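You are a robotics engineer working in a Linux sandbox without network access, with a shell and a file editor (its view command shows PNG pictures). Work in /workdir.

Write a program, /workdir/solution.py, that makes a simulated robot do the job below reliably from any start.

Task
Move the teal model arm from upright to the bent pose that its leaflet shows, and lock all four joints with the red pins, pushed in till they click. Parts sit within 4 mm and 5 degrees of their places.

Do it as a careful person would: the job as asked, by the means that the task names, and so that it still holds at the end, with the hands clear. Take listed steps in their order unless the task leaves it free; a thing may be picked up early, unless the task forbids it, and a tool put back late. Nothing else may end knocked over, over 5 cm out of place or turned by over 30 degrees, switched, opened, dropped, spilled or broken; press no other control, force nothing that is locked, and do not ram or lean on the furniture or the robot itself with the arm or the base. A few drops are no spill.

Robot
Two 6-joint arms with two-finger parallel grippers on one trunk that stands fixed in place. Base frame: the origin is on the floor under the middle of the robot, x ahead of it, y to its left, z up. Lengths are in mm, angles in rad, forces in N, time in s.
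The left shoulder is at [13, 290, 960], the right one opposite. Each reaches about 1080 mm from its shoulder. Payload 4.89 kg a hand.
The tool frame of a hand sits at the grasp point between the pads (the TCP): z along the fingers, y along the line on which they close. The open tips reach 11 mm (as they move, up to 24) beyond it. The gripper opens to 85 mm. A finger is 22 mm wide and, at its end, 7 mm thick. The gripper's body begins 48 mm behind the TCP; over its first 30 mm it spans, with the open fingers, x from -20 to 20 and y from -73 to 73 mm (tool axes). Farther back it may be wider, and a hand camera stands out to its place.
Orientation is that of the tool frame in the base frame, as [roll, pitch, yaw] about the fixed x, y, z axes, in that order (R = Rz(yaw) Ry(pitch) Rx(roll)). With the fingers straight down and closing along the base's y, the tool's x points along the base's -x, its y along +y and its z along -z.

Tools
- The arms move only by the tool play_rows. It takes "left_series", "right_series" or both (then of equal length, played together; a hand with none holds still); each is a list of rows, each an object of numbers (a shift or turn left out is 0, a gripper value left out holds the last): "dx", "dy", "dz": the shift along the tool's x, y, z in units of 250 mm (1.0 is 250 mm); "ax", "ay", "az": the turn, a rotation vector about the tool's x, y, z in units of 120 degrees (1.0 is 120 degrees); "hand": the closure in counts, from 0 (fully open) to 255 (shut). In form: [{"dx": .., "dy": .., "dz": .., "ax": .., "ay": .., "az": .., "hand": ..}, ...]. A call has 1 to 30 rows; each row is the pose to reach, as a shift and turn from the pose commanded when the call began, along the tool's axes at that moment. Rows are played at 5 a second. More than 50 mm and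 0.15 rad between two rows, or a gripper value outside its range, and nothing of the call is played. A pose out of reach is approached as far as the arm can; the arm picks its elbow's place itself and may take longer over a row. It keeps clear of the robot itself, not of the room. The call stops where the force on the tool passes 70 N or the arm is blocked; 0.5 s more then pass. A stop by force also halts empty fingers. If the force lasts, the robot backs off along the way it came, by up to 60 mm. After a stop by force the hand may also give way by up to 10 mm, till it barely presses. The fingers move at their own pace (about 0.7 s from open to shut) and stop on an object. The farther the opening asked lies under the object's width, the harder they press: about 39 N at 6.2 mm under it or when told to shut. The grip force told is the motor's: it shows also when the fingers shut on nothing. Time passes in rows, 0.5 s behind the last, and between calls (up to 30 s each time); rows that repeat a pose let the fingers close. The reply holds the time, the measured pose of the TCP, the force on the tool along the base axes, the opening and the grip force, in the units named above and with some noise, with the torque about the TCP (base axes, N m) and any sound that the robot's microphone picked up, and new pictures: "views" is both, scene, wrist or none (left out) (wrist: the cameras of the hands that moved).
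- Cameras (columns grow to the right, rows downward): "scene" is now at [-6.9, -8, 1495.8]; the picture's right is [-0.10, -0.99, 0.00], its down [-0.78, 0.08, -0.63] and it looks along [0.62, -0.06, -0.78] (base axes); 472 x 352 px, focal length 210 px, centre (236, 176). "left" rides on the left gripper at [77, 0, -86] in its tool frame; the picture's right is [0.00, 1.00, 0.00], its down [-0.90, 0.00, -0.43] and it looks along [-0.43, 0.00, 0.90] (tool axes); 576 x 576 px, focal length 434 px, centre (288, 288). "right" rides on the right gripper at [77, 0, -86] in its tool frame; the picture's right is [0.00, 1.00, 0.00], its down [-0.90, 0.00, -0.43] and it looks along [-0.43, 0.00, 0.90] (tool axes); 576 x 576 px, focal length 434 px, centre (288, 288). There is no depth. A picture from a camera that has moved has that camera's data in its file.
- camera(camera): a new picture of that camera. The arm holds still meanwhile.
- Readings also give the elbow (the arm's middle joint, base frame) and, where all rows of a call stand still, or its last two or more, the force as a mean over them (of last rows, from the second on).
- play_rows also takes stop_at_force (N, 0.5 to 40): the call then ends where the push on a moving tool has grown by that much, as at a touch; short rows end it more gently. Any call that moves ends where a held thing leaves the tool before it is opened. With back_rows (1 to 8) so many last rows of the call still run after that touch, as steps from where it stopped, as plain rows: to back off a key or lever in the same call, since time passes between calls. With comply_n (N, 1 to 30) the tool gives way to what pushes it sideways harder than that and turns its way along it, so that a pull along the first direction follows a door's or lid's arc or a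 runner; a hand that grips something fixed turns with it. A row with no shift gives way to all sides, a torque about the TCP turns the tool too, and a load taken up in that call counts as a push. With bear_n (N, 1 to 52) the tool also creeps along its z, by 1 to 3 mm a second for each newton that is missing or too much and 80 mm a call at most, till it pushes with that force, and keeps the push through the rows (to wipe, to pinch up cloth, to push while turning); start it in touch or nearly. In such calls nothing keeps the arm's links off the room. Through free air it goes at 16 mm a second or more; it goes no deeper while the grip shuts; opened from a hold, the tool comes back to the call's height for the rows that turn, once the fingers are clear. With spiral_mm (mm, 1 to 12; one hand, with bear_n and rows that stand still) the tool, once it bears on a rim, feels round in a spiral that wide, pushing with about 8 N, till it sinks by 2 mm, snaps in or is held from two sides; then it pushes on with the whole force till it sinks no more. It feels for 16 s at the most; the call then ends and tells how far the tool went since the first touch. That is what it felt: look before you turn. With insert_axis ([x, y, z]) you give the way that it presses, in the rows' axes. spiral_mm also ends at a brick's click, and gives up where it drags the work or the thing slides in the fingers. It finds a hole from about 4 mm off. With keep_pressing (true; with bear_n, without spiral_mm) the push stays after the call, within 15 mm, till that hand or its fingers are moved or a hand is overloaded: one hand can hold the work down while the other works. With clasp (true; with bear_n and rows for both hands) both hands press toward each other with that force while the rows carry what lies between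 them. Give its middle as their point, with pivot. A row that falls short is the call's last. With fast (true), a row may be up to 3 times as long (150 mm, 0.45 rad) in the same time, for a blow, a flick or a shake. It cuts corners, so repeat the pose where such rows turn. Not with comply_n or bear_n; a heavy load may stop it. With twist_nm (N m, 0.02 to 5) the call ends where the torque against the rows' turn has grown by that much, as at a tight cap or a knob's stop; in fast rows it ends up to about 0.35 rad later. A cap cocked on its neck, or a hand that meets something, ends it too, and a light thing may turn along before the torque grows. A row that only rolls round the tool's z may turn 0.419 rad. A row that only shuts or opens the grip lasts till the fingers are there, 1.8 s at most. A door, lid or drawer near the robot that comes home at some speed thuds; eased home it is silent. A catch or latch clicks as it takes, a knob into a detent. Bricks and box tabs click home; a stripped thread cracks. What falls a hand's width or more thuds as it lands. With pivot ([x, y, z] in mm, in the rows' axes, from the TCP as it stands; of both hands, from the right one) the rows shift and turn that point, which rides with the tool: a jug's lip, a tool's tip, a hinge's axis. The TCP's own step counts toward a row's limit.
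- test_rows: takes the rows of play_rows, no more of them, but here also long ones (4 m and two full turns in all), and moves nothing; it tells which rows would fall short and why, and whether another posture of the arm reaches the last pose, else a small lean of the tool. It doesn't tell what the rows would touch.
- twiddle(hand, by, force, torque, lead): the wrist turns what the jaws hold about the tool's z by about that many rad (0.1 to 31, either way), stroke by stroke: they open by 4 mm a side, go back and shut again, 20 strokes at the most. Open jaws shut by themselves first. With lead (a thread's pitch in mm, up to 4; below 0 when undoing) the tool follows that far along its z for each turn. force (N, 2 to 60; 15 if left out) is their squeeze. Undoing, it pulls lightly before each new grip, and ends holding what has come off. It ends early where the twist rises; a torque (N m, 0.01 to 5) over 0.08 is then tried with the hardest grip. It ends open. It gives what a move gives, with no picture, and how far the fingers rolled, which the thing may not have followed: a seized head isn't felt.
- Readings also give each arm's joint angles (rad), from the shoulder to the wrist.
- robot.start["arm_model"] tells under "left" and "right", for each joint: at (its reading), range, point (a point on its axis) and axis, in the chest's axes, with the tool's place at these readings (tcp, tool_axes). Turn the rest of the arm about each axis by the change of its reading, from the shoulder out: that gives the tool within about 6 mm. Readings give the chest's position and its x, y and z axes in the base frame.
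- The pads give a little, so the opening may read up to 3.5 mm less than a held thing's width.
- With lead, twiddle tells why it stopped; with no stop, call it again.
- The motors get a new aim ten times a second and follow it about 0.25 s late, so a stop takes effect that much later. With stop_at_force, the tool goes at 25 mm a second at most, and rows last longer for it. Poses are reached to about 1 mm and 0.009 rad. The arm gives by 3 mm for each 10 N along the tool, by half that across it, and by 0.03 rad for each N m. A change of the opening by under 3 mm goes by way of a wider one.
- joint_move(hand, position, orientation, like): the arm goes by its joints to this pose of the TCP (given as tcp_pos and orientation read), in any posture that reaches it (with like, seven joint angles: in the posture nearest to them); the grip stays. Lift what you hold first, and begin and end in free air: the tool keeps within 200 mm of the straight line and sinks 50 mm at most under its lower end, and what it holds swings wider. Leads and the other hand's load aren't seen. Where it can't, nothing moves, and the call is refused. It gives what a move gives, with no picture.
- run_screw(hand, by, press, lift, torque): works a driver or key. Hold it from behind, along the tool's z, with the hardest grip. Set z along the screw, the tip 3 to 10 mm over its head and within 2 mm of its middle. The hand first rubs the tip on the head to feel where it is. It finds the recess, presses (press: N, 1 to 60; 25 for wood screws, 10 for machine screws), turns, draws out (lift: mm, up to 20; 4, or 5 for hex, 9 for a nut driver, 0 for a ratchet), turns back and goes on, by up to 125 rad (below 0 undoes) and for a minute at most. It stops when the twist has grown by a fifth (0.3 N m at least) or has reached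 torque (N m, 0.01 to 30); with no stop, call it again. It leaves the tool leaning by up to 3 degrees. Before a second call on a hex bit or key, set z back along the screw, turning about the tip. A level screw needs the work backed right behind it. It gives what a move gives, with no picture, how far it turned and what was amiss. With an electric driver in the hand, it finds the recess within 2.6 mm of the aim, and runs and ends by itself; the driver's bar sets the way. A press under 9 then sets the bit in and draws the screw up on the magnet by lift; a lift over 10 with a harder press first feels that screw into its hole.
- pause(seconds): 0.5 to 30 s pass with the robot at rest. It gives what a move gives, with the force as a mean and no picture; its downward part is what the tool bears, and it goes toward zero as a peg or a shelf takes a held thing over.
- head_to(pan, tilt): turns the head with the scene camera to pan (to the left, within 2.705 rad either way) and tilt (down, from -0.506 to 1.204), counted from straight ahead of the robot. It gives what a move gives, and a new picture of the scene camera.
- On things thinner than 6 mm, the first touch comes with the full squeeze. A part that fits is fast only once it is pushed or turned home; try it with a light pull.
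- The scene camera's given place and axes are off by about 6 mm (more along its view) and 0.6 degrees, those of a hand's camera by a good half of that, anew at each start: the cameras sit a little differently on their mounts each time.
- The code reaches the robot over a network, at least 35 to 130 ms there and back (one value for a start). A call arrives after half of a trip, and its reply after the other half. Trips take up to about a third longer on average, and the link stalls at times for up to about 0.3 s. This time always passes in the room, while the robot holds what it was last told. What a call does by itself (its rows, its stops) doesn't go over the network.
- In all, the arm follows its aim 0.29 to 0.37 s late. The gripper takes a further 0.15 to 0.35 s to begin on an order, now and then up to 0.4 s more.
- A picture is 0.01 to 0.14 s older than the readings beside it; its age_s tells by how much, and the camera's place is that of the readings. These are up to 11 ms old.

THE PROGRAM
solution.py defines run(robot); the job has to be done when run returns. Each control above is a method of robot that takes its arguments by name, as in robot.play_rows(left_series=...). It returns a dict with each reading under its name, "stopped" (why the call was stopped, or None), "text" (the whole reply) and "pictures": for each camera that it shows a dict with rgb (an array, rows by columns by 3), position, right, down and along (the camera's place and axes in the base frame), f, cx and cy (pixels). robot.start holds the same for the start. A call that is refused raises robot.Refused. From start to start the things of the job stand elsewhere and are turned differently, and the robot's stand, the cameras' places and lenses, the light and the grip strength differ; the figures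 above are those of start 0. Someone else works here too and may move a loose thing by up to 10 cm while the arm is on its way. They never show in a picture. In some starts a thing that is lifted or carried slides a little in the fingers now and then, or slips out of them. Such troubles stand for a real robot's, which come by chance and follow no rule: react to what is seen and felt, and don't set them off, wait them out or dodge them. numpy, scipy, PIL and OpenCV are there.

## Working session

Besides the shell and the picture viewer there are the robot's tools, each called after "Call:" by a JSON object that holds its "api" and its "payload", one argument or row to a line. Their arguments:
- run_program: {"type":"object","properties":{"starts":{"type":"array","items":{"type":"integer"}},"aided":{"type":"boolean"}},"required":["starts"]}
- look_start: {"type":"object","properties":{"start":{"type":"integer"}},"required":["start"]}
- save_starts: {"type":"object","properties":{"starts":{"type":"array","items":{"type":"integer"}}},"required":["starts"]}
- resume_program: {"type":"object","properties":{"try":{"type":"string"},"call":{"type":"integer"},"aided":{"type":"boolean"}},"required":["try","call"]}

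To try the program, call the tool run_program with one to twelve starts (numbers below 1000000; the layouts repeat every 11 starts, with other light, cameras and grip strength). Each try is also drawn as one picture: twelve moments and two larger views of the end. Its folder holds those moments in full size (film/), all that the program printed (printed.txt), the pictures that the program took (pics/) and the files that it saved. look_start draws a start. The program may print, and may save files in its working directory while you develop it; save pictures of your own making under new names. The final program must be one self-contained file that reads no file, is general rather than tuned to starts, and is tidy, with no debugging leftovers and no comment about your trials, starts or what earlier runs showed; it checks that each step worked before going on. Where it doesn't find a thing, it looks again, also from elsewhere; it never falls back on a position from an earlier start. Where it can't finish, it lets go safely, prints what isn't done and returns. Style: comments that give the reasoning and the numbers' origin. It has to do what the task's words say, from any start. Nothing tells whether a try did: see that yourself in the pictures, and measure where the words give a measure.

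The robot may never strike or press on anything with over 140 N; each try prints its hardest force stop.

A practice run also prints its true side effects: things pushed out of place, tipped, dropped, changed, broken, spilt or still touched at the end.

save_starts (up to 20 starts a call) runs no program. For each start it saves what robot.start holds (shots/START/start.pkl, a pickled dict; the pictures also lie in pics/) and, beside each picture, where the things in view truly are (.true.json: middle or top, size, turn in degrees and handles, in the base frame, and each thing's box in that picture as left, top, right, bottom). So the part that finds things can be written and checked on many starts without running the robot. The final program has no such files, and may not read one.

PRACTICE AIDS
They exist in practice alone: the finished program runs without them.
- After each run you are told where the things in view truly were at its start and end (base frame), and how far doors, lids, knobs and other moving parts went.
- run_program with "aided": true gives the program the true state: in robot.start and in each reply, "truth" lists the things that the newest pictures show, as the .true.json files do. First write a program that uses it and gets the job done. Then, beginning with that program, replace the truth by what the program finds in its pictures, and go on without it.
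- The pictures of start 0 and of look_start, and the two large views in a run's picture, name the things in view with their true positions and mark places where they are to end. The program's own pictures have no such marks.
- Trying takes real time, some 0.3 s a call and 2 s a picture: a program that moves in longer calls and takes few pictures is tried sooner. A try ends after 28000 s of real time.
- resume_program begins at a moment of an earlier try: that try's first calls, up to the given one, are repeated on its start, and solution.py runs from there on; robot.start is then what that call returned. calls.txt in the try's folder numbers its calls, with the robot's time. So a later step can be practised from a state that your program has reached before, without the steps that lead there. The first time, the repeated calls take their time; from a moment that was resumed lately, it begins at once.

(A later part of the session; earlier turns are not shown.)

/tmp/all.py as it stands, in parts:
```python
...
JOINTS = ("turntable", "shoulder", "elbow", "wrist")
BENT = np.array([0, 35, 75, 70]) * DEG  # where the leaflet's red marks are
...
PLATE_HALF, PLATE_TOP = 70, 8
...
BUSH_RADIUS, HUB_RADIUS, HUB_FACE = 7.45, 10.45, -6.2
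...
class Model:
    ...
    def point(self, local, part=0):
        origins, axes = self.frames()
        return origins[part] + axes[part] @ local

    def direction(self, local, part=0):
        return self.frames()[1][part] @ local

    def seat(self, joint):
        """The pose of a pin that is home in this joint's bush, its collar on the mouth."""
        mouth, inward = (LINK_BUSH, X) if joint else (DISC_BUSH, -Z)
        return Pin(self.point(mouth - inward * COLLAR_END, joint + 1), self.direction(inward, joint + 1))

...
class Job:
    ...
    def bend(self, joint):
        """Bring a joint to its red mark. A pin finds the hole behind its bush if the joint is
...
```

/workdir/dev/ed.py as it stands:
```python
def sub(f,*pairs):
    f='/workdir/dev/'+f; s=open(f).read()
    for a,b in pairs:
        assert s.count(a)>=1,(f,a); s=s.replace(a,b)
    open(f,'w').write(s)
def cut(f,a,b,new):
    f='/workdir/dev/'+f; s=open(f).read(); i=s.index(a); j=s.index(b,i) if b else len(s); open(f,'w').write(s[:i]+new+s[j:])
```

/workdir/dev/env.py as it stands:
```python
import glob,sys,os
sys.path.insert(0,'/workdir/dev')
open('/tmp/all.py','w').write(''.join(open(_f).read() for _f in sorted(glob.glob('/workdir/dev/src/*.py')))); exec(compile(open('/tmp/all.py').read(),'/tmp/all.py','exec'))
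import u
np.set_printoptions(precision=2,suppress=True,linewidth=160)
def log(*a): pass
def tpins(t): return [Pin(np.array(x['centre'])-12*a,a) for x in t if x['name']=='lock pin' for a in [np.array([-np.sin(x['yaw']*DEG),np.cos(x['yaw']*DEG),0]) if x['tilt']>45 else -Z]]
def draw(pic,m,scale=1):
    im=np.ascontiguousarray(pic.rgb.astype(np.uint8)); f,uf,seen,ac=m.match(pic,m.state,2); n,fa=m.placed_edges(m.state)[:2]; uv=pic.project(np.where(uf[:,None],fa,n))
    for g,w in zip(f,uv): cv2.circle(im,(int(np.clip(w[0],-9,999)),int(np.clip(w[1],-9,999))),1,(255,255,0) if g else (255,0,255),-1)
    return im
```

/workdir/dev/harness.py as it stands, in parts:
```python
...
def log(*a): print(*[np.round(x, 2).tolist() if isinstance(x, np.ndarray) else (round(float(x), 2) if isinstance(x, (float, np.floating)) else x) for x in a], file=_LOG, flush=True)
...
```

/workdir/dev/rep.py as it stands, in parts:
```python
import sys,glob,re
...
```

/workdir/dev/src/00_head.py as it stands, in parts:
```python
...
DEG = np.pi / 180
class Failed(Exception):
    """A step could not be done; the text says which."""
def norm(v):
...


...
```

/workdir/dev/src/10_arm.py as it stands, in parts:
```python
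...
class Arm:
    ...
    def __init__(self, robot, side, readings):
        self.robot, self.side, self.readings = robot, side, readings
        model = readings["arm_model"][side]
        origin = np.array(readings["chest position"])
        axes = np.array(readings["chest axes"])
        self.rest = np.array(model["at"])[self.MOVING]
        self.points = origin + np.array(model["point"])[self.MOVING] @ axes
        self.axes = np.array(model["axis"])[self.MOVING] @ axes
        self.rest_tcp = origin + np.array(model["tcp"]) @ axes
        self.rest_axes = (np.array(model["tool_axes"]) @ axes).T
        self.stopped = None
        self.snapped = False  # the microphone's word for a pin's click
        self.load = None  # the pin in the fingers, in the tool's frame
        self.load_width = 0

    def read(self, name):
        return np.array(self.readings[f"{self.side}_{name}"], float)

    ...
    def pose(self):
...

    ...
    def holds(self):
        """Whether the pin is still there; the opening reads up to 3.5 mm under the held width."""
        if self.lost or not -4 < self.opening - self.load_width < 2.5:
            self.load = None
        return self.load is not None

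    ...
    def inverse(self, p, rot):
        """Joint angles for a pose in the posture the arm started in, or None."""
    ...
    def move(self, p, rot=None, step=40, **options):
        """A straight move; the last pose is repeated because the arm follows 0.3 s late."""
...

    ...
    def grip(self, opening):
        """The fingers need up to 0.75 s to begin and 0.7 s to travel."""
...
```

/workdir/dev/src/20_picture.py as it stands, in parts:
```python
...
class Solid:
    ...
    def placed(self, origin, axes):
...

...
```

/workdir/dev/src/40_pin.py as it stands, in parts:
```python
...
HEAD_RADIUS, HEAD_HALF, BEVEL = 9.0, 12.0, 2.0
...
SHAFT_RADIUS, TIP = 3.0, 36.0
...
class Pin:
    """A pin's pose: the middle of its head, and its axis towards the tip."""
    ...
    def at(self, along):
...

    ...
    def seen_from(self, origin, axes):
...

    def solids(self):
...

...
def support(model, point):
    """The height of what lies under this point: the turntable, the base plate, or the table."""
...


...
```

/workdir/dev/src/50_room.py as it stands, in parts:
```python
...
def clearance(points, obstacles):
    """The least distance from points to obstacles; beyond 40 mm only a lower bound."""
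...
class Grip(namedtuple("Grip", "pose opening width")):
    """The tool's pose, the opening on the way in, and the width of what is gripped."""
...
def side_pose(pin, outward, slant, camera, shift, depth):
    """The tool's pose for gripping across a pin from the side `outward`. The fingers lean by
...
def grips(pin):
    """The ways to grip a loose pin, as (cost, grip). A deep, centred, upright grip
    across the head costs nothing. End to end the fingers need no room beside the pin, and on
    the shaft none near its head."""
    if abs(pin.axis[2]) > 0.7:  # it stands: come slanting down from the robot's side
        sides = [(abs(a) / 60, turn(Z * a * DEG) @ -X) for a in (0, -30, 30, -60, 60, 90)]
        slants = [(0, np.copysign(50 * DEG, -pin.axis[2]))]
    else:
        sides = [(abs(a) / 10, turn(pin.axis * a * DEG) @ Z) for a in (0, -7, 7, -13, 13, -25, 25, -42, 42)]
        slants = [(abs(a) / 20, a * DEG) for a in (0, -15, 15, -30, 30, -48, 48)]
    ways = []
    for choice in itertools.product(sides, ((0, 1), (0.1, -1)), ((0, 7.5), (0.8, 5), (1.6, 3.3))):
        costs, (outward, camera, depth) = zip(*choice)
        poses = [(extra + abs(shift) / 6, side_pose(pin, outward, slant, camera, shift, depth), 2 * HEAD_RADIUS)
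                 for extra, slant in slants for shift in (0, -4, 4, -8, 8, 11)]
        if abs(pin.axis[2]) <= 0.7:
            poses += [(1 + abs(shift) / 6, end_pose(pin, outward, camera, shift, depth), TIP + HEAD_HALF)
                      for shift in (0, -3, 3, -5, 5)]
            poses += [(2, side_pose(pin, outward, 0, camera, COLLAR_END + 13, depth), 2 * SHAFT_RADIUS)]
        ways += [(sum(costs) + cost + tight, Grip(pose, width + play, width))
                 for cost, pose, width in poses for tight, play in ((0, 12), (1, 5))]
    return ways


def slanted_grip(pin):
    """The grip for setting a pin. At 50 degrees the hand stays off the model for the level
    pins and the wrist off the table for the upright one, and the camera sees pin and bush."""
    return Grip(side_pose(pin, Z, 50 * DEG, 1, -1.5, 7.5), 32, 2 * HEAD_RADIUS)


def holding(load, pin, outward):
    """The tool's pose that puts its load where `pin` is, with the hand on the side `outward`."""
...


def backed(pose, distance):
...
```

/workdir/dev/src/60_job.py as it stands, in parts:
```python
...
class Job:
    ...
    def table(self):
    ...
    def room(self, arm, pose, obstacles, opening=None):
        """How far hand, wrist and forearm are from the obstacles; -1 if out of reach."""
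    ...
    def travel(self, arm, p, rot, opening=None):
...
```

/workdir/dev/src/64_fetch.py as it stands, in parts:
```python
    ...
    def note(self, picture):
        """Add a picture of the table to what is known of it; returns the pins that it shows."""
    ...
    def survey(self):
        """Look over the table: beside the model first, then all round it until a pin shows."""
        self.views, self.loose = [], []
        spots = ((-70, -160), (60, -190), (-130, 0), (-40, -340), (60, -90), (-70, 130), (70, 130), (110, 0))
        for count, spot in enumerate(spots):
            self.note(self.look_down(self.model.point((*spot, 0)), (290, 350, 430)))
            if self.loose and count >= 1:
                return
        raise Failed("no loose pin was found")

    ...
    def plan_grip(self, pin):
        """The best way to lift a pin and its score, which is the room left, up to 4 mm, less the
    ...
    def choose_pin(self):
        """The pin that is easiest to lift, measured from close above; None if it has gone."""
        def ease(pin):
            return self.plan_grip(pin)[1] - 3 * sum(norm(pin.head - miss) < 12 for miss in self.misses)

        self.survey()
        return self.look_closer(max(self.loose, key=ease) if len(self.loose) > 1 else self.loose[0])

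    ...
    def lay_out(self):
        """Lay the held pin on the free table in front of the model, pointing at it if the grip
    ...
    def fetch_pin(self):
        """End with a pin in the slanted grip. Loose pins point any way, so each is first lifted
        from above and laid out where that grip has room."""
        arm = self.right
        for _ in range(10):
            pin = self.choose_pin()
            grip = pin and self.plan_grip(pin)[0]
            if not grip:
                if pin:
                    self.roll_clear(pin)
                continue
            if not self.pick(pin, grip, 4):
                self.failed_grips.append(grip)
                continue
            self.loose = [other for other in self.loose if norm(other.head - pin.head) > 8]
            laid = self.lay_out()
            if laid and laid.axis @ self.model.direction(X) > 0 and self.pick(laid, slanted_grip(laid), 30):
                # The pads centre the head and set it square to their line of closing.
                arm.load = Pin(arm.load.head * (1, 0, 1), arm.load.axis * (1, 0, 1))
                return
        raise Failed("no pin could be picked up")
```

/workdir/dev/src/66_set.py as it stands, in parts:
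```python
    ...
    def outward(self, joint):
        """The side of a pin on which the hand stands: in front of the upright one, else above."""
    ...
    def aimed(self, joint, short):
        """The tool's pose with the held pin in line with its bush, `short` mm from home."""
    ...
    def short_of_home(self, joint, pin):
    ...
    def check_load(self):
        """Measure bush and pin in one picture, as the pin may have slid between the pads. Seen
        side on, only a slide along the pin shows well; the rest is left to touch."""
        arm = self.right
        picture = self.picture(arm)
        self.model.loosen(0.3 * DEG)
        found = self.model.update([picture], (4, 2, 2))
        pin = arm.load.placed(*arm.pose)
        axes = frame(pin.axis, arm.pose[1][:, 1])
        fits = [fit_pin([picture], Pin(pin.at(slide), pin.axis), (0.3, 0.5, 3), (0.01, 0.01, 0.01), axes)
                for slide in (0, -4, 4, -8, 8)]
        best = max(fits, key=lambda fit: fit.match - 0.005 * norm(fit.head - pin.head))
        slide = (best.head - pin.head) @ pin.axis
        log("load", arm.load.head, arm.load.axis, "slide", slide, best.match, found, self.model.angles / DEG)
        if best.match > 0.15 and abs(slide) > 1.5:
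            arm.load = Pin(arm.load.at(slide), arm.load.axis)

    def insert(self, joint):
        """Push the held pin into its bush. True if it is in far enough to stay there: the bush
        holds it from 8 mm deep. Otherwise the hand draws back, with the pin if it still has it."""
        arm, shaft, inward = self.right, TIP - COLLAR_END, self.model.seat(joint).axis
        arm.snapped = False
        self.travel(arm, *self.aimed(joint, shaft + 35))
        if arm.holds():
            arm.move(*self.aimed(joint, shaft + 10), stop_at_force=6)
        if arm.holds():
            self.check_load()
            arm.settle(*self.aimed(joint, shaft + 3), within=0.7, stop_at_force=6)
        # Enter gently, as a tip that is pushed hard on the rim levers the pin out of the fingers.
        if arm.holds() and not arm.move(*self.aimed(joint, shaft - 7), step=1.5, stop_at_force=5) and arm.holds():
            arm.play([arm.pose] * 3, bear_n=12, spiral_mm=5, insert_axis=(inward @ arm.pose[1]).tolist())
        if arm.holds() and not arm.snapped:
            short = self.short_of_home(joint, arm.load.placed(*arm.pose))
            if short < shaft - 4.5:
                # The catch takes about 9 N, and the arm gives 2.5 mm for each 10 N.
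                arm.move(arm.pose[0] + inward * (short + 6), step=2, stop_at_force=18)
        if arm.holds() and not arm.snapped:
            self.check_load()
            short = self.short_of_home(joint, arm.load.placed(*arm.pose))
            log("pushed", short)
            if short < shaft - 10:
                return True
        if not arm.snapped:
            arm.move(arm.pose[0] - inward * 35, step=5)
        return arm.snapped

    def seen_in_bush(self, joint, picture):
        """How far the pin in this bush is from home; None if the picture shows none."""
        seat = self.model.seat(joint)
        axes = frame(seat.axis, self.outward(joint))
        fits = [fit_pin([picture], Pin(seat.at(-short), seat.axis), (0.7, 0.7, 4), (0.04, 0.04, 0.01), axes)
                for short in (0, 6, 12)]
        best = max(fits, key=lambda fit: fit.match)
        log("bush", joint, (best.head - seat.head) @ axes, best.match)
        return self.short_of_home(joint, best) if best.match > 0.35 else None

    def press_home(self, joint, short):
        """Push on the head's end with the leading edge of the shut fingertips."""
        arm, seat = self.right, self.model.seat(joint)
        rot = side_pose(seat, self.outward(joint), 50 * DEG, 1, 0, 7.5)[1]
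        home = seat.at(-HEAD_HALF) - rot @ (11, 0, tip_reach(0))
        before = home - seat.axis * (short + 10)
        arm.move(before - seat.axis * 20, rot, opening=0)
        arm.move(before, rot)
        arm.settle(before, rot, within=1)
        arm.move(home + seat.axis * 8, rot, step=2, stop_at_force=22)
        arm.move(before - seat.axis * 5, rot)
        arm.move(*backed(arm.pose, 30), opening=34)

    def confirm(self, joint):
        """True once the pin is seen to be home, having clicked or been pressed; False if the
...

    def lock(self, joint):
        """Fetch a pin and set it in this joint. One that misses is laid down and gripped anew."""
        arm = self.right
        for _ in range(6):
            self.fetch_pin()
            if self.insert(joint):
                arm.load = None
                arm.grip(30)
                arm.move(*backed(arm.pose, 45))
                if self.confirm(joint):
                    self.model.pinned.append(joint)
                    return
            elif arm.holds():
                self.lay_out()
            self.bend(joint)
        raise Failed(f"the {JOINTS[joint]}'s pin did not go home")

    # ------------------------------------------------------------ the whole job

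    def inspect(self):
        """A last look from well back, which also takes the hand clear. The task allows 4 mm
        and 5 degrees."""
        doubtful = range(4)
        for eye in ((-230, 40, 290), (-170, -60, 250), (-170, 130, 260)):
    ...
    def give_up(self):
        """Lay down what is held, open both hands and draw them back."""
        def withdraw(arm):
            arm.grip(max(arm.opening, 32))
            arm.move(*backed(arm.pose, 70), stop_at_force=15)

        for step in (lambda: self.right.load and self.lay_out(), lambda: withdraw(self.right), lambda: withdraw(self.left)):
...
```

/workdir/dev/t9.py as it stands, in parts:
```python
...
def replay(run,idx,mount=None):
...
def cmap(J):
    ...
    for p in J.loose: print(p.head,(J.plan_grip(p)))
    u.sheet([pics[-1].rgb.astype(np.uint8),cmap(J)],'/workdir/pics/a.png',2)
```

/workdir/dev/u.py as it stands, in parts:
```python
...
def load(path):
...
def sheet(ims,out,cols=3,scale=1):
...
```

```bash
cd /workdir/dev; cat > t10.py <<'EOF'
from t9 import *
J,pics=replay('016_start13',[57,58,59,60]); m=J.model; m.state[4:8]=BENT*[1,1,1,0]; m.pinned=[0,1]
for p in pics: print([(q.head.round(),q.axis.round(2),round(q.match,2)) for q in J.note(p)])
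pin=[p for p in J.loose if p.axis[2]>.7][0]; g,s=J.plan_grip(pin); print(g,s)
print('disc pin',J.plan_grip([p for p in J.loose if p.axis[2]<.7][0]))
arm=J.right; arm.load=pin.seen_from(*g.pose); arm.load_width=18; J.loose=[p for p in J.loose if p is not pin]
obstacles=[*m.solids(),*J.clutter,*(s for pin in J.loose for s in pin.solids())]
for way, spot in itertools.product((X, -X), ((-145, -10), (-145, 30), (-145, -50), (-145, 70), (-145, -90))):
    pin = Pin(m.point((*spot, HEAD_RADIUS)), m.direction(way)); pose = holding(arm.load, pin, Z); ng = slanted_grip(Pin(pin.head, m.direction(X)))
    print(way,spot,clearance(np.array([pin.at(-HEAD_HALF), pin.at(TIP)]) + Z * 5, obstacles),J.room(arm,pose,obstacles,32),J.room(arm,pose,[J.table()],32),arm.inverse(*pose),J.room(arm,ng.pose,obstacles,32))
u.sheet([pics[-2].rgb.astype(np.uint8),cmap(J)],'/workdir/pics/a.png',2)
EOF
python t10.py
```

```text
[]
[]
[(array([609.,  10., 776.]), array([0.99, 0.14, 0.  ]), np.float64(0.77)), (array([569., -33., 733.]), array([0.03, 0.01, 1.  ]), np.float64(0.75))]
[(array([609.,  10., 776.]), array([ 0.99,  0.16, -0.  ]), np.float64(1.19)), (array([568., -34., 734.]), array([0.03, 0.03, 1.  ]), np.float64(0.98))]
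Grip(pose=(array([552.31, -33.5 , 748.87]), array([[ 0.78, -0.  ,  0.62],
       [ 0.02, -1.  , -0.03],
       [ 0.62,  0.03, -0.78]])), opening=30.0, width=18.0) 3.3333333333333335
disc pin (Grip(pose=(array([604.4 ,   9.  , 797.68]), array([[-0.95, -0.16,  0.26],
       [-0.16,  0.99,  0.04],
       [-0.26,  0.  , -0.97]])), opening=30.0, width=18.0), 2.35)
[1. 0. 0.] (-145, -10) 39.458839313933225 -48.52537652826547 2.078508848710271 [ 0.38  1.    1.14  1.31  1.28 -2.89] 4.070747749926795
[1. 0. 0.] (-145, 30) 39.45883931393329 -55.32578740598303 2.078508848710271 [ 0.43  1.05  1.04  1.27  1.25 -2.86] 3.7755688692322913
[1. 0. 0.] (-145, -50) 39.458839313933254 -24.125896175417523 2.078508848710271 [ 0.33  0.96  1.23  1.35  1.32 -2.93] 5.124629807701913
[1. 0. 0.] (-145, 70) 39.45883931393328 -39.22198206741158 2.078508848710271 [ 0.48  1.11  0.93  1.22  1.21 -2.82] 3.7526473683297272
[1. 0. 0.] (-145, -90) 44.237992721221055 -1 -1 None 4.070747749926909
[-1. -0. -0.] (-145, -10) 20.01953218121713 -1.0 2.078508848710271 [0.73 0.9  2.12 3.74 2.11 0.52] 4.070747749926795
[-1. -0. -0.] (-145, 30) 18.102747060992012 -1.0 2.078508848710271 [0.79 0.91 2.03 3.63 2.15 0.58] 3.7755688692322913
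[-1. -0. -0.] (-145, -50) 22.511039369236528 3.6317507801303615 2.078508848710271 [0.66 0.9  2.2  3.86 2.06 0.46] 5.124629807701913
[-1. -0. -0.] (-145, 70) 17.865943301393145 -1.0 2.078508848710271 [0.85 0.93 1.93 3.53 2.18 0.63] 3.7526473683297272
[-1. -0. -0.] (-145, -90) 32.28932361762577 -1.0 2.078508848710271 [0.58 0.91 2.28 3.97 2.   0.4 ] 4.070747749926909
```

View /workdir/pics/a.png

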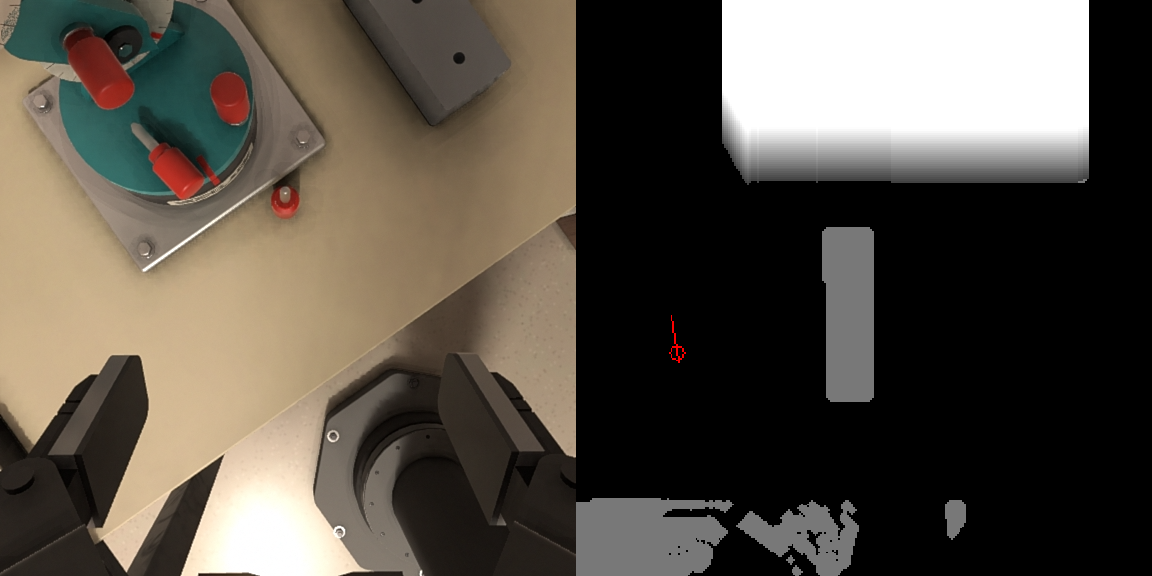

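```bash
cd /workdir/dev; cp -r src /tmp/src_016; cat > e1.py <<'EOF'
from ed import *
sub('src/10_arm.py',
('''        self.load_width = 0

''','''        self.load_width = 0
        self.dropped = False  # a pin has left the fingers by itself

'''),
('''        if self.lost or not -4 < self.opening - self.load_width < 2.5:
            self.load = None
''','''        if self.load and (self.lost or not -4 < self.opening - self.load_width < 2.5):
            self.load, self.dropped = None, True
'''))
sub('src/50_room.py',('np.copysign(50 * DEG, -pin.axis[2])','np.copysign(45 * DEG, -pin.axis[2])'),
('''def slanted_grip(pin):
    """The grip for setting a pin. At 50 degrees the hand stays off the model for the level
    pins and the wrist off the table for the upright one, and the camera sees pin and bush."""
    return Grip(side_pose(pin, Z, 50 * DEG, 1, -1.5, 7.5), 32, 2 * HEAD_RADIUS)
''','''def slanted_grip(pin, outward=Z):
    """The grip for setting a pin. At 50 degrees the hand stays off the model for the level
    pins and the wrist off the table for the upright one, and the camera sees pin and bush."""
    return Grip(side_pose(pin, outward, 50 * DEG, 1, -1.5, 7.5), 32, 2 * HEAD_RADIUS)
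'''))
sub('src/64_fetch.py',
('''        """Look over the table: beside the model first, then all round it until a pin shows."""
''','''        """Look over the table: beside the model first, then all round it until a pin shows.
        Once a pin has slipped, the third view, of the model's front, is never left out."""
'''),
('if self.loose and count >= 1:','if self.loose and count >= 1 + self.right.dropped:'),
('''        """The pin that is easiest to lift, measured from close above; None if it has gone."""
        def ease(pin):
            return self.plan_grip(pin)[1] - 3 * sum(norm(pin.head - miss) < 12 for miss in self.misses)
''','''        """The pin that is easiest to lift, measured from close above; None if it has gone.
        One that fell on the turntable comes first, before a set pin can bar the way to it."""
        def ease(pin):
            urgent = support(self.model, pin.head) > self.model.table + PLATE_TOP
            return self.plan_grip(pin)[1] + 15 * urgent - 3 * sum(norm(pin.head - miss) < 12 for miss in self.misses)
'''),
('itertools.product((X, -X), ((-145','itertools.product((X, -Y, Y), ((-145'),
('laid.axis @ self.model.direction(X) > 0 and','laid.axis @ self.model.direction(X) > 0.9 and'))
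sub('src/66_set.py',
('''            short = self.short_of_home(joint, arm.load.placed(*arm.pose))
            log("pushed", short)
            if short < shaft - 10:
                return True
''','''            pin = arm.load.placed(*arm.pose)
            aside = norm(np.cross(pin.at(TIP) - self.model.seat(joint).head, inward))
            log("pushed", self.short_of_home(joint, pin), aside)
            if self.short_of_home(joint, pin) < shaft - 10 and aside < BUSH_RADIUS - SHAFT_RADIUS:
                return True
'''),
('for short in (0, 6, 12)]','for short in (0, 6, 12, 18)]'),
('rot = side_pose(seat, self.outward(joint), 50 * DEG, 1, 0, 7.5)[1]','rot = slanted_grip(seat, self.outward(joint)).pose[1]'))
cut('src/66_set.py','    def lock(self','    # ------------------------------------------------------------ the whole','''    def lock(self, joint):
        """Fetch a pin and set it in this joint. One that misses is laid down and gripped anew.
        One that slips may have dropped into the bush, so that is looked at all the same."""
        arm = self.right
        for _ in range(6):
            self.fetch_pin()
            if self.insert(joint):
                arm.load = None
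                arm.grip(30)
                arm.move(*backed(arm.pose, 45))
            elif not arm.holds():
                self.travel(arm, *backed(slanted_grip(self.model.seat(joint), self.outward(joint)).pose, 45), 30)
            if arm.load:
                self.lay_out()
            elif self.confirm(joint):
                self.model.pinned.append(joint)
                return
            else:
                arm.dropped = True
            self.bend(joint)
        raise Failed(f"the {JOINTS[joint]}'s pin did not go home")

''')
sub('src/66_set.py',('''        def withdraw(arm):
''','''        def withdraw(arm):
            if arm.load:  # there was no free place for it: lower it where it is
                arm.move(np.r_[arm.pose[0][:2], self.model.table], step=5, stop_at_force=4)
'''))
EOF
python e1.py; sed -i 's/(X, -X)/(X,-Y,Y)/' t10.py; python t10.py | tail -15
cat > exp3.py <<'EOF'


# ---- practice only: let go of pins on purpose to exercise recovery
_insert = Job.insert; _tries = {}
def _ins(self, joint):
    arm = self.right; n = _tries[joint] = _tries.get(joint, 0) + 1
    rng = np.random.default_rng(int(abs(arm.pose[0]).sum() * 1000))
    if n == 1 and joint < 2:
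        arm.snapped = False
        self.travel(arm, *self.aimed(joint, 55))
        d = rng.uniform(18, 50)
        if arm.holds(): arm.move(*self.aimed(joint, d), step=3, stop_at_force=5)
        log('DROP', joint, d); arm.grip(32); arm.move(arm.pose[0] - self.model.seat(joint).axis * 35, step=5); return False
    return _insert(self, joint)
Job.insert = _ins
EOF
sh build.sh exp3.py
```

```text
[1. 0. 0.] (-145, -10) 39.458839313933225 -42.02079644014175 2.136396103058587 [ 0.39  0.95  1.23  1.43  1.3  -2.86] 4.070747749926795
[1. 0. 0.] (-145, 30) 39.45883931393329 -46.928125118918416 2.136396103058587 [ 0.44  0.99  1.13  1.39  1.27 -2.82] 3.7755688692322913
[1. 0. 0.] (-145, -50) 39.458839313933254 -19.83202384270688 2.136396103058587 [ 0.34  0.91  1.31  1.46  1.34 -2.9 ] 5.124629807701913
[1. 0. 0.] (-145, 70) 39.45883931393328 -36.22654952559192 2.136396103058587 [ 0.48  1.05  1.02  1.34  1.24 -2.79] 3.7526473683297272
[1. 0. 0.] (-145, -90) 44.237992721221055 4.61949047865815 2.136396103058587 [ 0.28  0.87  1.39  1.49  1.37 -2.94] 4.070747749926909
[-0. -1. -0.] (-145, -10) 55.99642750355389 11.107103707137627 2.136396103058587 [ 0.18  0.72  2.15  3.06  0.8  -1.32] 4.070747749926795
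[-0. -1. -0.] (-145, 30) 53.91963306364187 7.64533776574396 2.136396103058587 [ 0.26  0.76  2.09  3.1   0.82 -1.21] 3.7755688692322913
[-0. -1. -0.] (-145, -50) 56.07322194346591 16.51333742475613 2.136396103058587 [ 0.1   0.69  2.2   2.99  0.79 -1.43] 5.124629807701913
[-0. -1. -0.] (-145, 70) 53.842838623729904 5.898088576531438 2.136396103058587 [ 0.34  0.79  2.02  3.13  0.84 -1.11] 3.7526473683297272
[-0. -1. -0.] (-145, -90) 49.75232248747916 6.5649558359146765 2.136396103058587 [ 0.01  0.65  2.25  2.91  0.79 -1.55] 4.070747749926909
[0. 1. 0.] (-145, -10) 53.98168038018595 5.590129419341087 2.136396103058587 [0.74 0.92 1.32 1.65 2.12 2.48] 4.070747749926795
[0. 1. 0.] (-145, 30) 53.87355639969468 5.5153418343955005 2.136396103058587 [0.78 0.99 1.18 1.55 2.1  2.52] 3.7755688692322913
[0. 1. 0.] (-145, -50) 56.03202635819987 7.627789178091618 2.136396103058587 [0.7  0.86 1.45 1.74 2.15 2.44] 5.124629807701913
[0. 1. 0.] (-145, 70) 53.88891528767704 8.006441958694307 2.136396103058587 [0.81 1.06 1.01 1.45 2.08 2.55] 3.7526473683297272
[0. 1. 0.] (-145, -90) 57.866254556503065 8.234097276957316 2.136396103058587 [0.65 0.81 1.56 1.83 2.17 2.39] 4.070747749926909
```

Call:
{"api": "run_program", "payload": {
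  "starts": [14,15,16,17],
  "aided": true
}}

```text
start 14: the program ran to its end; ended at 619 s after 284 calls; force stops 0; side effects: ma pin3 on the floor; picture: runs/017_start14/film.png
truly, at the start (base frame, mm): lock pin middle [602.0, -121.0, 729.0], turned -80.0 degrees; lock pin middle [756.0, -110.0, 729.0], turned 164.0 degrees; lock pin middle [746.0, -230.0, 729.0], turned -13.0 degrees; lock pin middle [626.0, -259.0, 729.0], turned -87.0 degrees; model arm hand middle [648.0, -12.0, 1010.0], turned to -0.0 degrees (shut -15.0, open 90.0); model arm forearm middle [656.0, -4.0, 952.0], turned to -0.0 degrees (shut -15.0, open 95.0); model arm upper link middle [664.0, 3.0, 869.0], turned to -0.0 degrees (shut -15.0, open 55.0); model arm turntable middle [664.0, 4.0, 779.0], turned to 45.0 degrees (shut -20.0, open 65.0); pin holder middle [645.0, -170.0, 734.0], turned -90.0 degrees; backup battery middle [585.0, 275.0, 748.0], turned -87.0 degrees; fuse packet middle [490.0, 270.0, 748.0], turned -95.0 degrees; servo motor middle [397.0, 275.0, 749.0], turned -84.0 degrees
truly, at the end (base frame, mm): lock pin middle [646.0, 67.0, 870.0], turned 90.0 degrees; lock pin middle [656.0, 9.0, 828.0], turned -90.0 degrees; lock pin middle [621.0, -36.0, 774.0], turned 72.0 degrees; model arm upper link middle [667.0, 30.0, 858.0], turned to 35.0 degrees (shut -15.0, open 55.0); model arm forearm middle [657.0, 99.0, 858.0], turned to 75.3 degrees (shut -15.0, open 95.0); model arm hand middle [646.0, 121.0, 816.0], turned to 70.3 degrees (shut -15.0, open 90.0); model arm turntable middle [668.0, -5.0, 779.0], turned to -0.3 degrees (shut -20.0, open 65.0); pin holder middle [645.0, -170.0, 734.0], turned -90.0 degrees; backup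 battery middle [585.0, 275.0, 748.0], turned -87.0 degrees; leaflet middle [883.0, -288.0, 853.0], turned -90.0 degrees; fuse packet middle [490.0, 270.0, 748.0], turned -95.0 degrees; brown mailer right inner wall middle [446.0, 366.0, 741.0], turned to 0.0 degrees (shut 90.0, open 0.0); brown mailer right wall top middle [446.0, 400.0, 741.0], turned to 0.0 degrees (shut 90.0, open 0.0); servo motor middle [397.0, 275.0, 749.0], turned -84.0 degrees; brown mailer right outer wall middle [446.0, 435.0, 741.0], turned to -0.0 degrees (shut 90.0, open 0.0); brown mailer right back ear middle [534.0, 445.0, 741.0], turned to 0.0 degrees (shut 90.0, open 0.0)
truly, parts that move: model arm hand turns from -15 (shut) to 90 (open) degrees: -0 at the start, -0 to 70.4 on the way, 70.3 at the end; model arm forearm turns from -15 (shut) to 95 (open) degrees: -0 at the start, -0 to 75.4 on the way, 75.3 at the end; model arm upper link turns from -15 (shut) to 55 (open) degrees: -0 at the start, -0.1 to 35.6 on the way, 35 at the end; model arm turntable turns from -20 (shut) to 65 (open) degrees: 45 at the start, -0.8 to 45 on the way, -0.3 at the end; brown mailer right inner wall turns from 90 (shut) to 0 (open) degrees: 0 at the start, 0 to 0 on the way, 0 at the end; brown mailer right wall top turns from 90 (shut) to 0 (open) degrees: 0 at the start, 0 to 0 on the way, 0 at the end; brown mailer right outer wall turns from 90 (shut) to 0 (open) degrees: -0 at the start, -0 to -0 on the way, -0 at the end; brown mailer right back ear turns from 90 (shut) to 0 (open) degrees: 0 at the start, 0 to 0 on the way, 0 at the end
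Stopped: no loose pin was found. Joints still to lock: wrist.

start 15: the program ran to its end; ended at 610 s after 275 calls; force stops 0; side effects: ma pin0 on the floor; picture: runs/017_start15/film.png
truly, at the start (base frame, mm): lock pin middle [525.0, -114.0, 729.0], turned -153.0 degrees; lock pin middle [569.0, -246.0, 729.0], turned 59.0 degrees; lock pin middle [732.0, -114.0, 729.0], turned -106.0 degrees; lock pin middle [645.0, -253.0, 729.0], turned -143.0 degrees; model arm hand middle [648.0, -12.0, 1010.0], turned to -0.0 degrees (shut -15.0, open 90.0); model arm forearm middle [656.0, -4.0, 952.0], turned to -0.0 degrees (shut -15.0, open 95.0); model arm upper link middle [664.0, 3.0, 869.0], turned to -0.0 degrees (shut -15.0, open 55.0); model arm turntable middle [664.0, 4.0, 779.0], turned to 45.0 degrees (shut -20.0, open 65.0); backup battery middle [585.0, 275.0, 748.0], turned -87.0 degrees; fuse packet middle [490.0, 270.0, 748.0], turned -95.0 degrees; servo motor middle [397.0, 275.0, 749.0], turned -84.0 degrees; brown mailer right inner wall middle [446.0, 366.0, 741.0], turned to 0.0 degrees (shut 90.0, open 0.0); pin holder middle [645.0, -170.0, 734.0], turned -90.0 degrees; brown mailer right wall top middle [446.0, 400.0, 741.0], turned to 0.0 degrees (shut 90.0, open 0.0); brown mailer right back ear middle [534.0, 445.0, 741.0], turned to 0.0 degrees (shut 90.0, open 0.0); brown mailer right outer wall middle [446.0, 435.0, 741.0], turned to -0.0 degrees (shut 90.0, open 0.0)
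truly, at the end (base frame, mm): lock pin middle [409.0, 26.0, 9.0], turned 108.0 degrees; lock pin middle [656.0, 9.0, 828.0], turned -90.0 degrees; lock pin middle [646.0, 67.0, 870.0], turned -90.0 degrees; model arm upper link middle [667.0, 30.0, 858.0], turned to 35.3 degrees (shut -15.0, open 55.0); model arm forearm middle [657.0, 99.0, 858.0], turned to 75.5 degrees (shut -15.0, open 95.0); model arm hand middle [646.0, 121.0, 815.0], turned to 70.2 degrees (shut -15.0, open 90.0); model arm turntable middle [668.0, -5.0, 779.0], turned to -0.3 degrees (shut -20.0, open 65.0); pin holder middle [645.0, -170.0, 734.0], turned -90.0 degrees; backup battery middle [585.0, 275.0, 748.0], turned -87.0 degrees; leaflet middle [879.0, -275.0, 853.0], turned -90.0 degrees; fuse packet middle [490.0, 270.0, 748.0], turned -95.0 degrees; brown mailer right inner wall middle [446.0, 366.0, 741.0], turned to 0.0 degrees (shut 90.0, open 0.0); brown mailer right wall top middle [446.0, 400.0, 741.0], turned to 0.0 degrees (shut 90.0, open 0.0); servo motor middle [397.0, 275.0, 749.0], turned -84.0 degrees; brown mailer right outer wall middle [446.0, 435.0, 741.0], turned to -0.0 degrees (shut 90.0, open 0.0); brown mailer right back ear middle [534.0, 445.0, 741.0], turned to 0.0 degrees (shut 90.0, open 0.0)
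truly, parts that move: model arm hand turns from -15 (shut) to 90 (open) degrees: -0 at the start, -0 to 70.2 on the way, 70.2 at the end; model arm forearm turns from -15 (shut) to 95 (open) degrees: -0 at the start, -0 to 75.5 on the way, 75.5 at the end; model arm upper link turns from -15 (shut) to 55 (open) degrees: -0 at the start, -0.1 to 35.4 on the way, 35.3 at the end; model arm turntable turns from -20 (shut) to 65 (open) degrees: 45 at the start, -1.3 to 45.2 on the way, -0.3 at the end; brown mailer right inner wall turns from 90 (shut) to 0 (open) degrees: 0 at the start, 0 to 0 on the way, 0 at the end; brown mailer right wall top turns from 90 (shut) to 0 (open) degrees: 0 at the start, 0 to 0 on the way, 0 at the end; brown mailer right back ear turns from 90 (shut) to 0 (open) degrees: 0 at the start, 0 to 0 on the way, 0 at the end; brown mailer right outer wall turns from 90 (shut) to 0 (open) degrees: -0 at the start, -0 to -0 on the way, -0 at the end
Stopped: no loose pin was found. Joints still to lock: wrist.

start 16: the program ran to its end; ended at 1043 s after 446 calls; force stops 0; side effects: ma pin2 on the floor; picture: runs/017_start16/film.png
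truly, at the start (base frame, mm): lock pin middle [654.0, -284.0, 729.0], turned 20.0 degrees; lock pin middle [757.0, -200.0, 729.0], turned 162.0 degrees; lock pin middle [518.0, -206.0, 729.0], turned -152.0 degrees; lock pin middle [596.0, -98.0, 729.0], turned -112.0 degrees; model arm hand middle [648.0, -12.0, 1010.0], turned to -0.0 degrees (shut -15.0, open 90.0); model arm forearm middle [656.0, -4.0, 952.0], turned to -0.0 degrees (shut -15.0, open 95.0); model arm upper link middle [664.0, 3.0, 869.0], turned to -0.0 degrees (shut -15.0, open 55.0); model arm turntable middle [664.0, 4.0, 779.0], turned to 45.0 degrees (shut -20.0, open 65.0); backup battery middle [585.0, 275.0, 748.0], turned -87.0 degrees; fuse packet middle [490.0, 270.0, 748.0], turned -95.0 degrees; servo motor middle [397.0, 275.0, 749.0], turned -84.0 degrees; pin holder middle [645.0, -170.0, 734.0], turned -90.0 degrees; brown mailer right inner wall middle [446.0, 366.0, 741.0], turned to 0.0 degrees (shut 90.0, open 0.0)
truly, at the end (base frame, mm): lock pin middle [645.0, 123.0, 826.0], turned 83.0 degrees; lock pin middle [655.0, 68.0, 870.0], turned -97.0 degrees; lock pin middle [658.0, 9.0, 828.0], turned 82.0 degrees; model arm forearm middle [670.0, 98.0, 858.0], turned to 75.2 degrees (shut -15.0, open 95.0); model arm upper link middle [671.0, 28.0, 858.0], turned to 35.2 degrees (shut -15.0, open 55.0); model arm hand middle [661.0, 121.0, 815.0], turned to 70.0 degrees (shut -15.0, open 90.0); model arm turntable middle [668.0, -7.0, 779.0], turned to -7.1 degrees (shut -20.0, open 65.0); backup battery middle [585.0, 275.0, 748.0], turned -87.0 degrees; fuse packet middle [490.0, 270.0, 748.0], turned -95.0 degrees; servo motor middle [397.0, 275.0, 749.0],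 turned -84.0 degrees; pin holder middle [645.0, -170.0, 734.0], turned -90.0 degrees; brown mailer right inner wall middle [446.0, 366.0, 741.0], turned to 0.0 degrees (shut 90.0, open 0.0); brown mailer right wall top middle [446.0, 400.0, 741.0], turned to 0.0 degrees (shut 90.0, open 0.0); brown mailer right outer wall middle [446.0, 435.0, 741.0], turned to -0.0 degrees (shut 90.0, open 0.0); brown mailer right back ear middle [534.0, 445.0, 741.0], turned to 0.0 degrees (shut 90.0, open 0.0); brown mailer right front ear middle [358.0, 445.0, 741.0], turned to -0.0 degrees (shut 90.0, open 0.0)
truly, parts that move: model arm hand turns from -15 (shut) to 90 (open) degrees: -0 at the start, -0 to 70.3 on the way, 70 at the end; model arm forearm turns from -15 (shut) to 95 (open) degrees: -0 at the start, -0 to 75.4 on the way, 75.2 at the end; model arm upper link turns from -15 (shut) to 55 (open) degrees: -0 at the start, -0.1 to 35.3 on the way, 35.2 at the end; model arm turntable turns from -20 (shut) to 65 (open) degrees: 45 at the start, -7.1 to 45.1 on the way, -7.1 at the end; brown mailer right inner wall turns from 90 (shut) to 0 (open) degrees: 0 at the start, 0 to 0 on the way, 0 at the end; brown mailer right wall top turns from 90 (shut) to 0 (open) degrees: 0 at the start, 0 to 0 on the way, 0 at the end; brown mailer right outer wall turns from 90 (shut) to 0 (open) degrees: -0 at the start, -0 to -0 on the way, -0 at the end; brown mailer right back ear turns from 90 (shut) to 0 (open) degrees: 0 at the start, 0 to 0 on the way, 0 at the end
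Stopped: the last pictures do not show the turntable locked at its mark. Joints still to lock: none.

start 17: the program ran to its end; ended at 722 s after 321 calls; force stops 0; side effects: none; picture: runs/017_start17/film.png
truly, at the start (base frame, mm): lock pin middle [664.0, -129.0, 729.0], turned 116.0 degrees; lock pin middle [636.0, -276.0, 729.0], turned 40.0 degrees; lock pin middle [568.0, -242.0, 729.0], turned -132.0 degrees; lock pin middle [719.0, -136.0, 729.0], turned -113.0 degrees; model arm hand middle [648.0, -12.0, 1010.0], turned to -0.0 degrees (shut -15.0, open 90.0); model arm forearm middle [656.0, -4.0, 952.0], turned to -0.0 degrees (shut -15.0, open 95.0); model arm upper link middle [664.0, 3.0, 869.0], turned to -0.0 degrees (shut -15.0, open 55.0); model arm turntable middle [664.0, 4.0, 779.0], turned to 45.0 degrees (shut -20.0, open 65.0); backup battery middle [585.0, 275.0, 748.0], turned -87.0 degrees; pin holder middle [645.0, -170.0, 734.0], turned -90.0 degrees; leaflet middle [875.0, -291.0, 853.0], turned -91.0 degrees; fuse packet middle [490.0, 270.0, 748.0], turned -95.0 degrees; servo motor middle [397.0, 275.0, 749.0], turned -84.0 degrees; brown mailer right inner wall middle [446.0, 366.0, 741.0], turned to 0.0 degrees (shut 90.0, open 0.0); brown mailer right wall top middle [446.0, 400.0, 741.0], turned to 0.0 degrees (shut 90.0, open 0.0)
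truly, at the end (base frame, mm): lock pin middle [646.0, 67.0, 870.0], turned 90.0 degrees; lock pin middle [621.0, -36.0, 774.0], turned 109.0 degrees; lock pin middle [656.0, 9.0, 828.0], turned 90.0 degrees; lock pin middle [637.0, 121.0, 826.0], turned -90.0 degrees; model arm upper link middle [667.0, 30.0, 858.0], turned to 35.1 degrees (shut -15.0, open 55.0); model arm forearm middle [657.0, 99.0, 858.0], turned to 75.5 degrees (shut -15.0, open 95.0); model arm hand middle [646.0, 121.0, 815.0], turned to 70.1 degrees (shut -15.0, open 90.0); model arm turntable middle [668.0, -5.0, 779.0], turned to -0.3 degrees (shut -20.0, open 65.0); fuse packet middle [490.0, 270.0, 748.0], turned -95.0 degrees; backup battery middle [585.0, 275.0, 748.0], turned -87.0 degrees; pin holder middle [645.0, -170.0, 734.0], turned -90.0 degrees; brown mailer right inner wall middle [446.0, 366.0, 741.0], turned to 0.0 degrees (shut 90.0, open 0.0); brown mailer right wall top middle [446.0, 400.0, 741.0], turned to 0.0 degrees (shut 90.0, open 0.0); servo motor middle [397.0, 275.0, 749.0], turned -84.0 degrees; brown mailer right outer wall middle [446.0, 435.0, 741.0], turned to -0.0 degrees (shut 90.0, open 0.0); brown mailer right back ear middle [534.0, 445.0, 741.0], turned to 0.0 degrees (shut 90.0, open 0.0)
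truly, parts that move: model arm hand turns from -15 (shut) to 90 (open) degrees: -0 at the start, -0 to 70.3 on the way, 70.1 at the end; model arm forearm turns from -15 (shut) to 95 (open) degrees: -0 at the start, -0 to 75.5 on the way, 75.5 at the end; model arm upper link turns from -15 (shut) to 55 (open) degrees: -0 at the start, -0 to 35.1 on the way, 35.1 at the end; model arm turntable turns from -20 (shut) to 65 (open) degrees: 45 at the start, -1.3 to 45.1 on the way, -0.3 at the end; brown mailer right inner wall turns from 90 (shut) to 0 (open) degrees: 0 at the start, 0 to 0 on the way, 0 at the end; brown mailer right wall top turns from 90 (shut) to 0 (open) degrees: 0 at the start, 0 to 0 on the way, 0 at the end; brown mailer right back ear turns from 90 (shut) to 0 (open) degrees: 0 at the start, 0 to 0 on the way, 0 at the end; brown mailer right outer wall turns from 90 (shut) to 0 (open) degrees: -0 at the start, -0 to -0 on the way, -0 at the end
Done: the model arm is bent and its four pins are home.
```

```bash
cd /workdir/dev; python rep.py 017 | cut -c1-170; for s in 14 15 16 17; do echo == $s; python trk.py 017_start$s | cut -c1-150 | head -22; done
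```

```text
== 017_start14 Stopped: no loose pin was found. Joints still to lock: wrist.
  DROP 0 47.26
  #68 r press_home 0.0  heard: snap
  DROP 1 46.6
  #137 r grip 31.6  heard: thud, thud, thud, thud
  #243 r insert 17.7 force
  cpu 85.27
== 017_start15 Stopped: no loose pin was found. Joints still to lock: wrist.
  DROP 0 28.54
  #65 r press_home 0.0  heard: snap
  DROP 1 42.42
  #115 r grip 31.6  heard: thud
  #116 r _ins 31.6  heard: thud
  cpu 79.01
== 017_start16 Stopped: the last pictures do not show the turntable locked at its mark. Joints still to lock: none.
  DROP 0 43.28
  load [-5.44, -0.0, 19.71] [0.64, -0.0, 0.77] slide 2.36 0.49 [10, 58, 19, 0, 0] [-0.03, -0
  DROP 1 41.7
  #250 r travel 0.1 the held thing left the tool
  #325 r travel 0.3 the held thing left the tool
  #406 r pick 17.9  heard: pop
  #407 r travel 17.8  heard: thud
  #408 r lay_out 17.8  heard: thud
  load [-5.03, -0.0, 19.47] [0.65, -0.0, 0.76] slide 1.81 0.26 [0, 11, 0, 0, 2] [-0.24, 35.2
  pushed -7.33 0.36
  cpu 261.19
== 017_start17 Done: the model arm is bent and its four pins are home.
  DROP 0 46.29
  #71 r press_home 0.0  heard: snap
  DROP 1 32.98
  roll [-0.41, 0.91, -0.0] 5 -20
  cpu 133.53
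== 14
#3 0 sight_turntable ['602,-121,729 y-80 t90', '756,-110,729 y164 t90', '746,-230,729 y-13 t90', '626,-259,729 y-87 t90']
  pick [742.55, -241.8, 729.58] 0.88 open 30.0 tool z [0.0, 0.0, -1.0]
#52 13 pick ['524,-15,729 y-89 t90']
DROP 0 47.26
#65 14 confirm ['621,-34,789 y70 t4']
#99 23 look_down ['553,-275,729 y-85 t90']
  pick [540.66, -275.57, 729.1] 0.99 open 30.0 tool z [0.0, 0.0, -1.0]
#127 29 pick ['524,-18,729 y-90 t90']
DROP 1 46.6
#149 34 look_down ['168,183,9 y-148 t90']
  pick [758.98, -98.53, 729.07] 0.73 open 30.0 tool z [0.07, 0.25, -0.97]
#170 37 pick ['523,-20,729 y-91 t90']
#198 41 bend ['656,9,827 y-90 t90']
  pick [613.71, -118.79, 728.9] 0.91 open 60.0 tool z [-0.0, -0.0, -1.0]
#232 49 pick ['523,-15,729 y90 t90']
#257 53 bend ['647,67,870 y90 t90']
== 15
#3 0 sight_turntable ['525,-114,729 y-153 t90', '569,-246,729 y59 t90', '732,-114,729 y-106 t90', '645,-253,729 y-143 t90']
  pick [637.72, -243.28, 729.15] 0.92 open 30.0 tool z [0.0, -0.0, -1.0]
#49 13 pick ['522,-16,729 y-90 t90']
DROP 0 28.54
#61 14 confirm ['620,-35,789 y90 t3']
  pick [519.79, -104.0, 729.03] 0.87 open 30.0 tool z [0.0, -0.0, -1.0]
#106 25 pick ['522,-14,729 y-90 t90']
DROP 1 42.42
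#118 26 confirm ['409,26,9 y108 t90']
  pick [579.78, -251.9, 728.88] 0.91 open 30.0 tool z [-0.0, 0.0, -1.0]
#144 33 pick ['523,-17,744 y-99 t180']
  pick [523.11, -16.77, 733.46] 0.68 open 30.0 tool z [0.72, 0.0, -0.69]
#168 39 pick ['522,-96,729 y-91 t90']
  pick [720.76, -110.91, 728.78] 0.82 open 30.0 tool z [0.0, -0.0, -1.0]
#224 51 pick ['521,-12,729 y-90 t90']
#248 55 bend ['647,67,870 y-91 t90']
== 16
#3 0 sight_turntable ['654,-284,729 y20 t90', '757,-200,729 y162 t90', '518,-206,729 y-152 t90', '596,-98,729 y-112 t90']
  pick [512.24, -195.4, 729.49] 0.87 open 30.0 tool z [0.0, -0.0, -1.0]
#47 13 look_down ['528,-227,744 y-166 t180']
  pick [657.28, -294.74, 729.53] 0.89 open 30.0 tool z [-0.0, 0.0, -1.0]
#69 18 pick ['522,-19,729 y-90 t90']
DROP 0 43.28
#81 19 confirm ['661,-42,776 y77 t90']
  pick [527.79, -226.84, 734.87] 0.69 open 30.0 tool z [0.61, -0.36, -0.7]
#139 41 look_down ['509,-29,729 y-180 t90']
  pick [507.98, -16.76, 729.5] 0.85 open 30.0 tool z [0.0, -0.0, -1.0]
#162 46 pick ['522,-14,729 y-90 t90']
  pick [584.4, -93.35, 729.05] 0.85 open 60.0 tool z [0.0, -0.0, -1.0]
#217 58 pick ['522,-16,729 y-90 t90']
DROP 1 41.7
#230 59 confirm ['517,11,729 y-90 t90']
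  pick [528.9, 10.69, 729.05] 0.89 open 30.0 tool z [-0.0, 0.0, -1.0]
#252 66 look_down ['512,-12,744 y10 t180']
  pick [511.42, -11.87, 734.92] 0.47 open 30.0 tool z [0.7, -0.01, -0.71]
#275 71 pick ['519,-94,729 y88 t90']
#293 73 confirm ['656,9,827 y86 t90']
  pick [760.08, -188.5, 728.93] 0.84 open 60.0 tool z [-0.0, -0.0, -1.0]
#327 83 look_down ['730,-238,729 y-150 t90']
== 17
#3 0 sight_turntable ['664,-129,729 y116 t90', '636,-276,729 y40 t90', '568,-242,729 y-132 t90', '719,-136,729 y-113 t90']
  pick [643.8, -285.19, 729.21] 0.88 open 30.0 tool z [-0.0, 0.0, -1.0]
#51 13 pick ['521,-12,729 y-90 t90']
DROP 0 46.29
#67 14 confirm ['621,-35,789 y109 t2']
#100 23 look_down ['543,-330,729 y15 t90']
  pick [540.13, -318.25, 729.33] 0.81 open 30.0 tool z [0.0, -0.0, -1.0]
#125 29 pick ['521,-15,729 y89 t90']
DROP 1 32.98
#146 34 look_down ['462,65,729 y-79 t90']
  pick [474.59, 67.39, 729.23] 0.83 open 30.0 tool z [-0.0, -0.0, -1.0]
#165 37 pick ['523,-12,729 y90 t90']
roll [-0.41, 0.91, -0.0] 5 -20
#215 48 look_down ['656,-114,729 y-65 t90']
  pick [667.44, -109.09, 729.19] 0.76 open 30.0 tool z [0.23, 0.11, -0.97]
#238 53 pick ['523,-58,729 y89 t90']
#270 57 bend ['647,67,870 y89 t90']
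#272 58 bend ['648,67,870 y89 t90']
  pick [708.0, -131.67, 729.06] 0.53 open 60.0 tool z [0.0, -0.0, -1.0]
#300 65 pick ['524,-19,729 y-90 t90']
#319 67 confirm ['637,121,826 y-90 t90']
```

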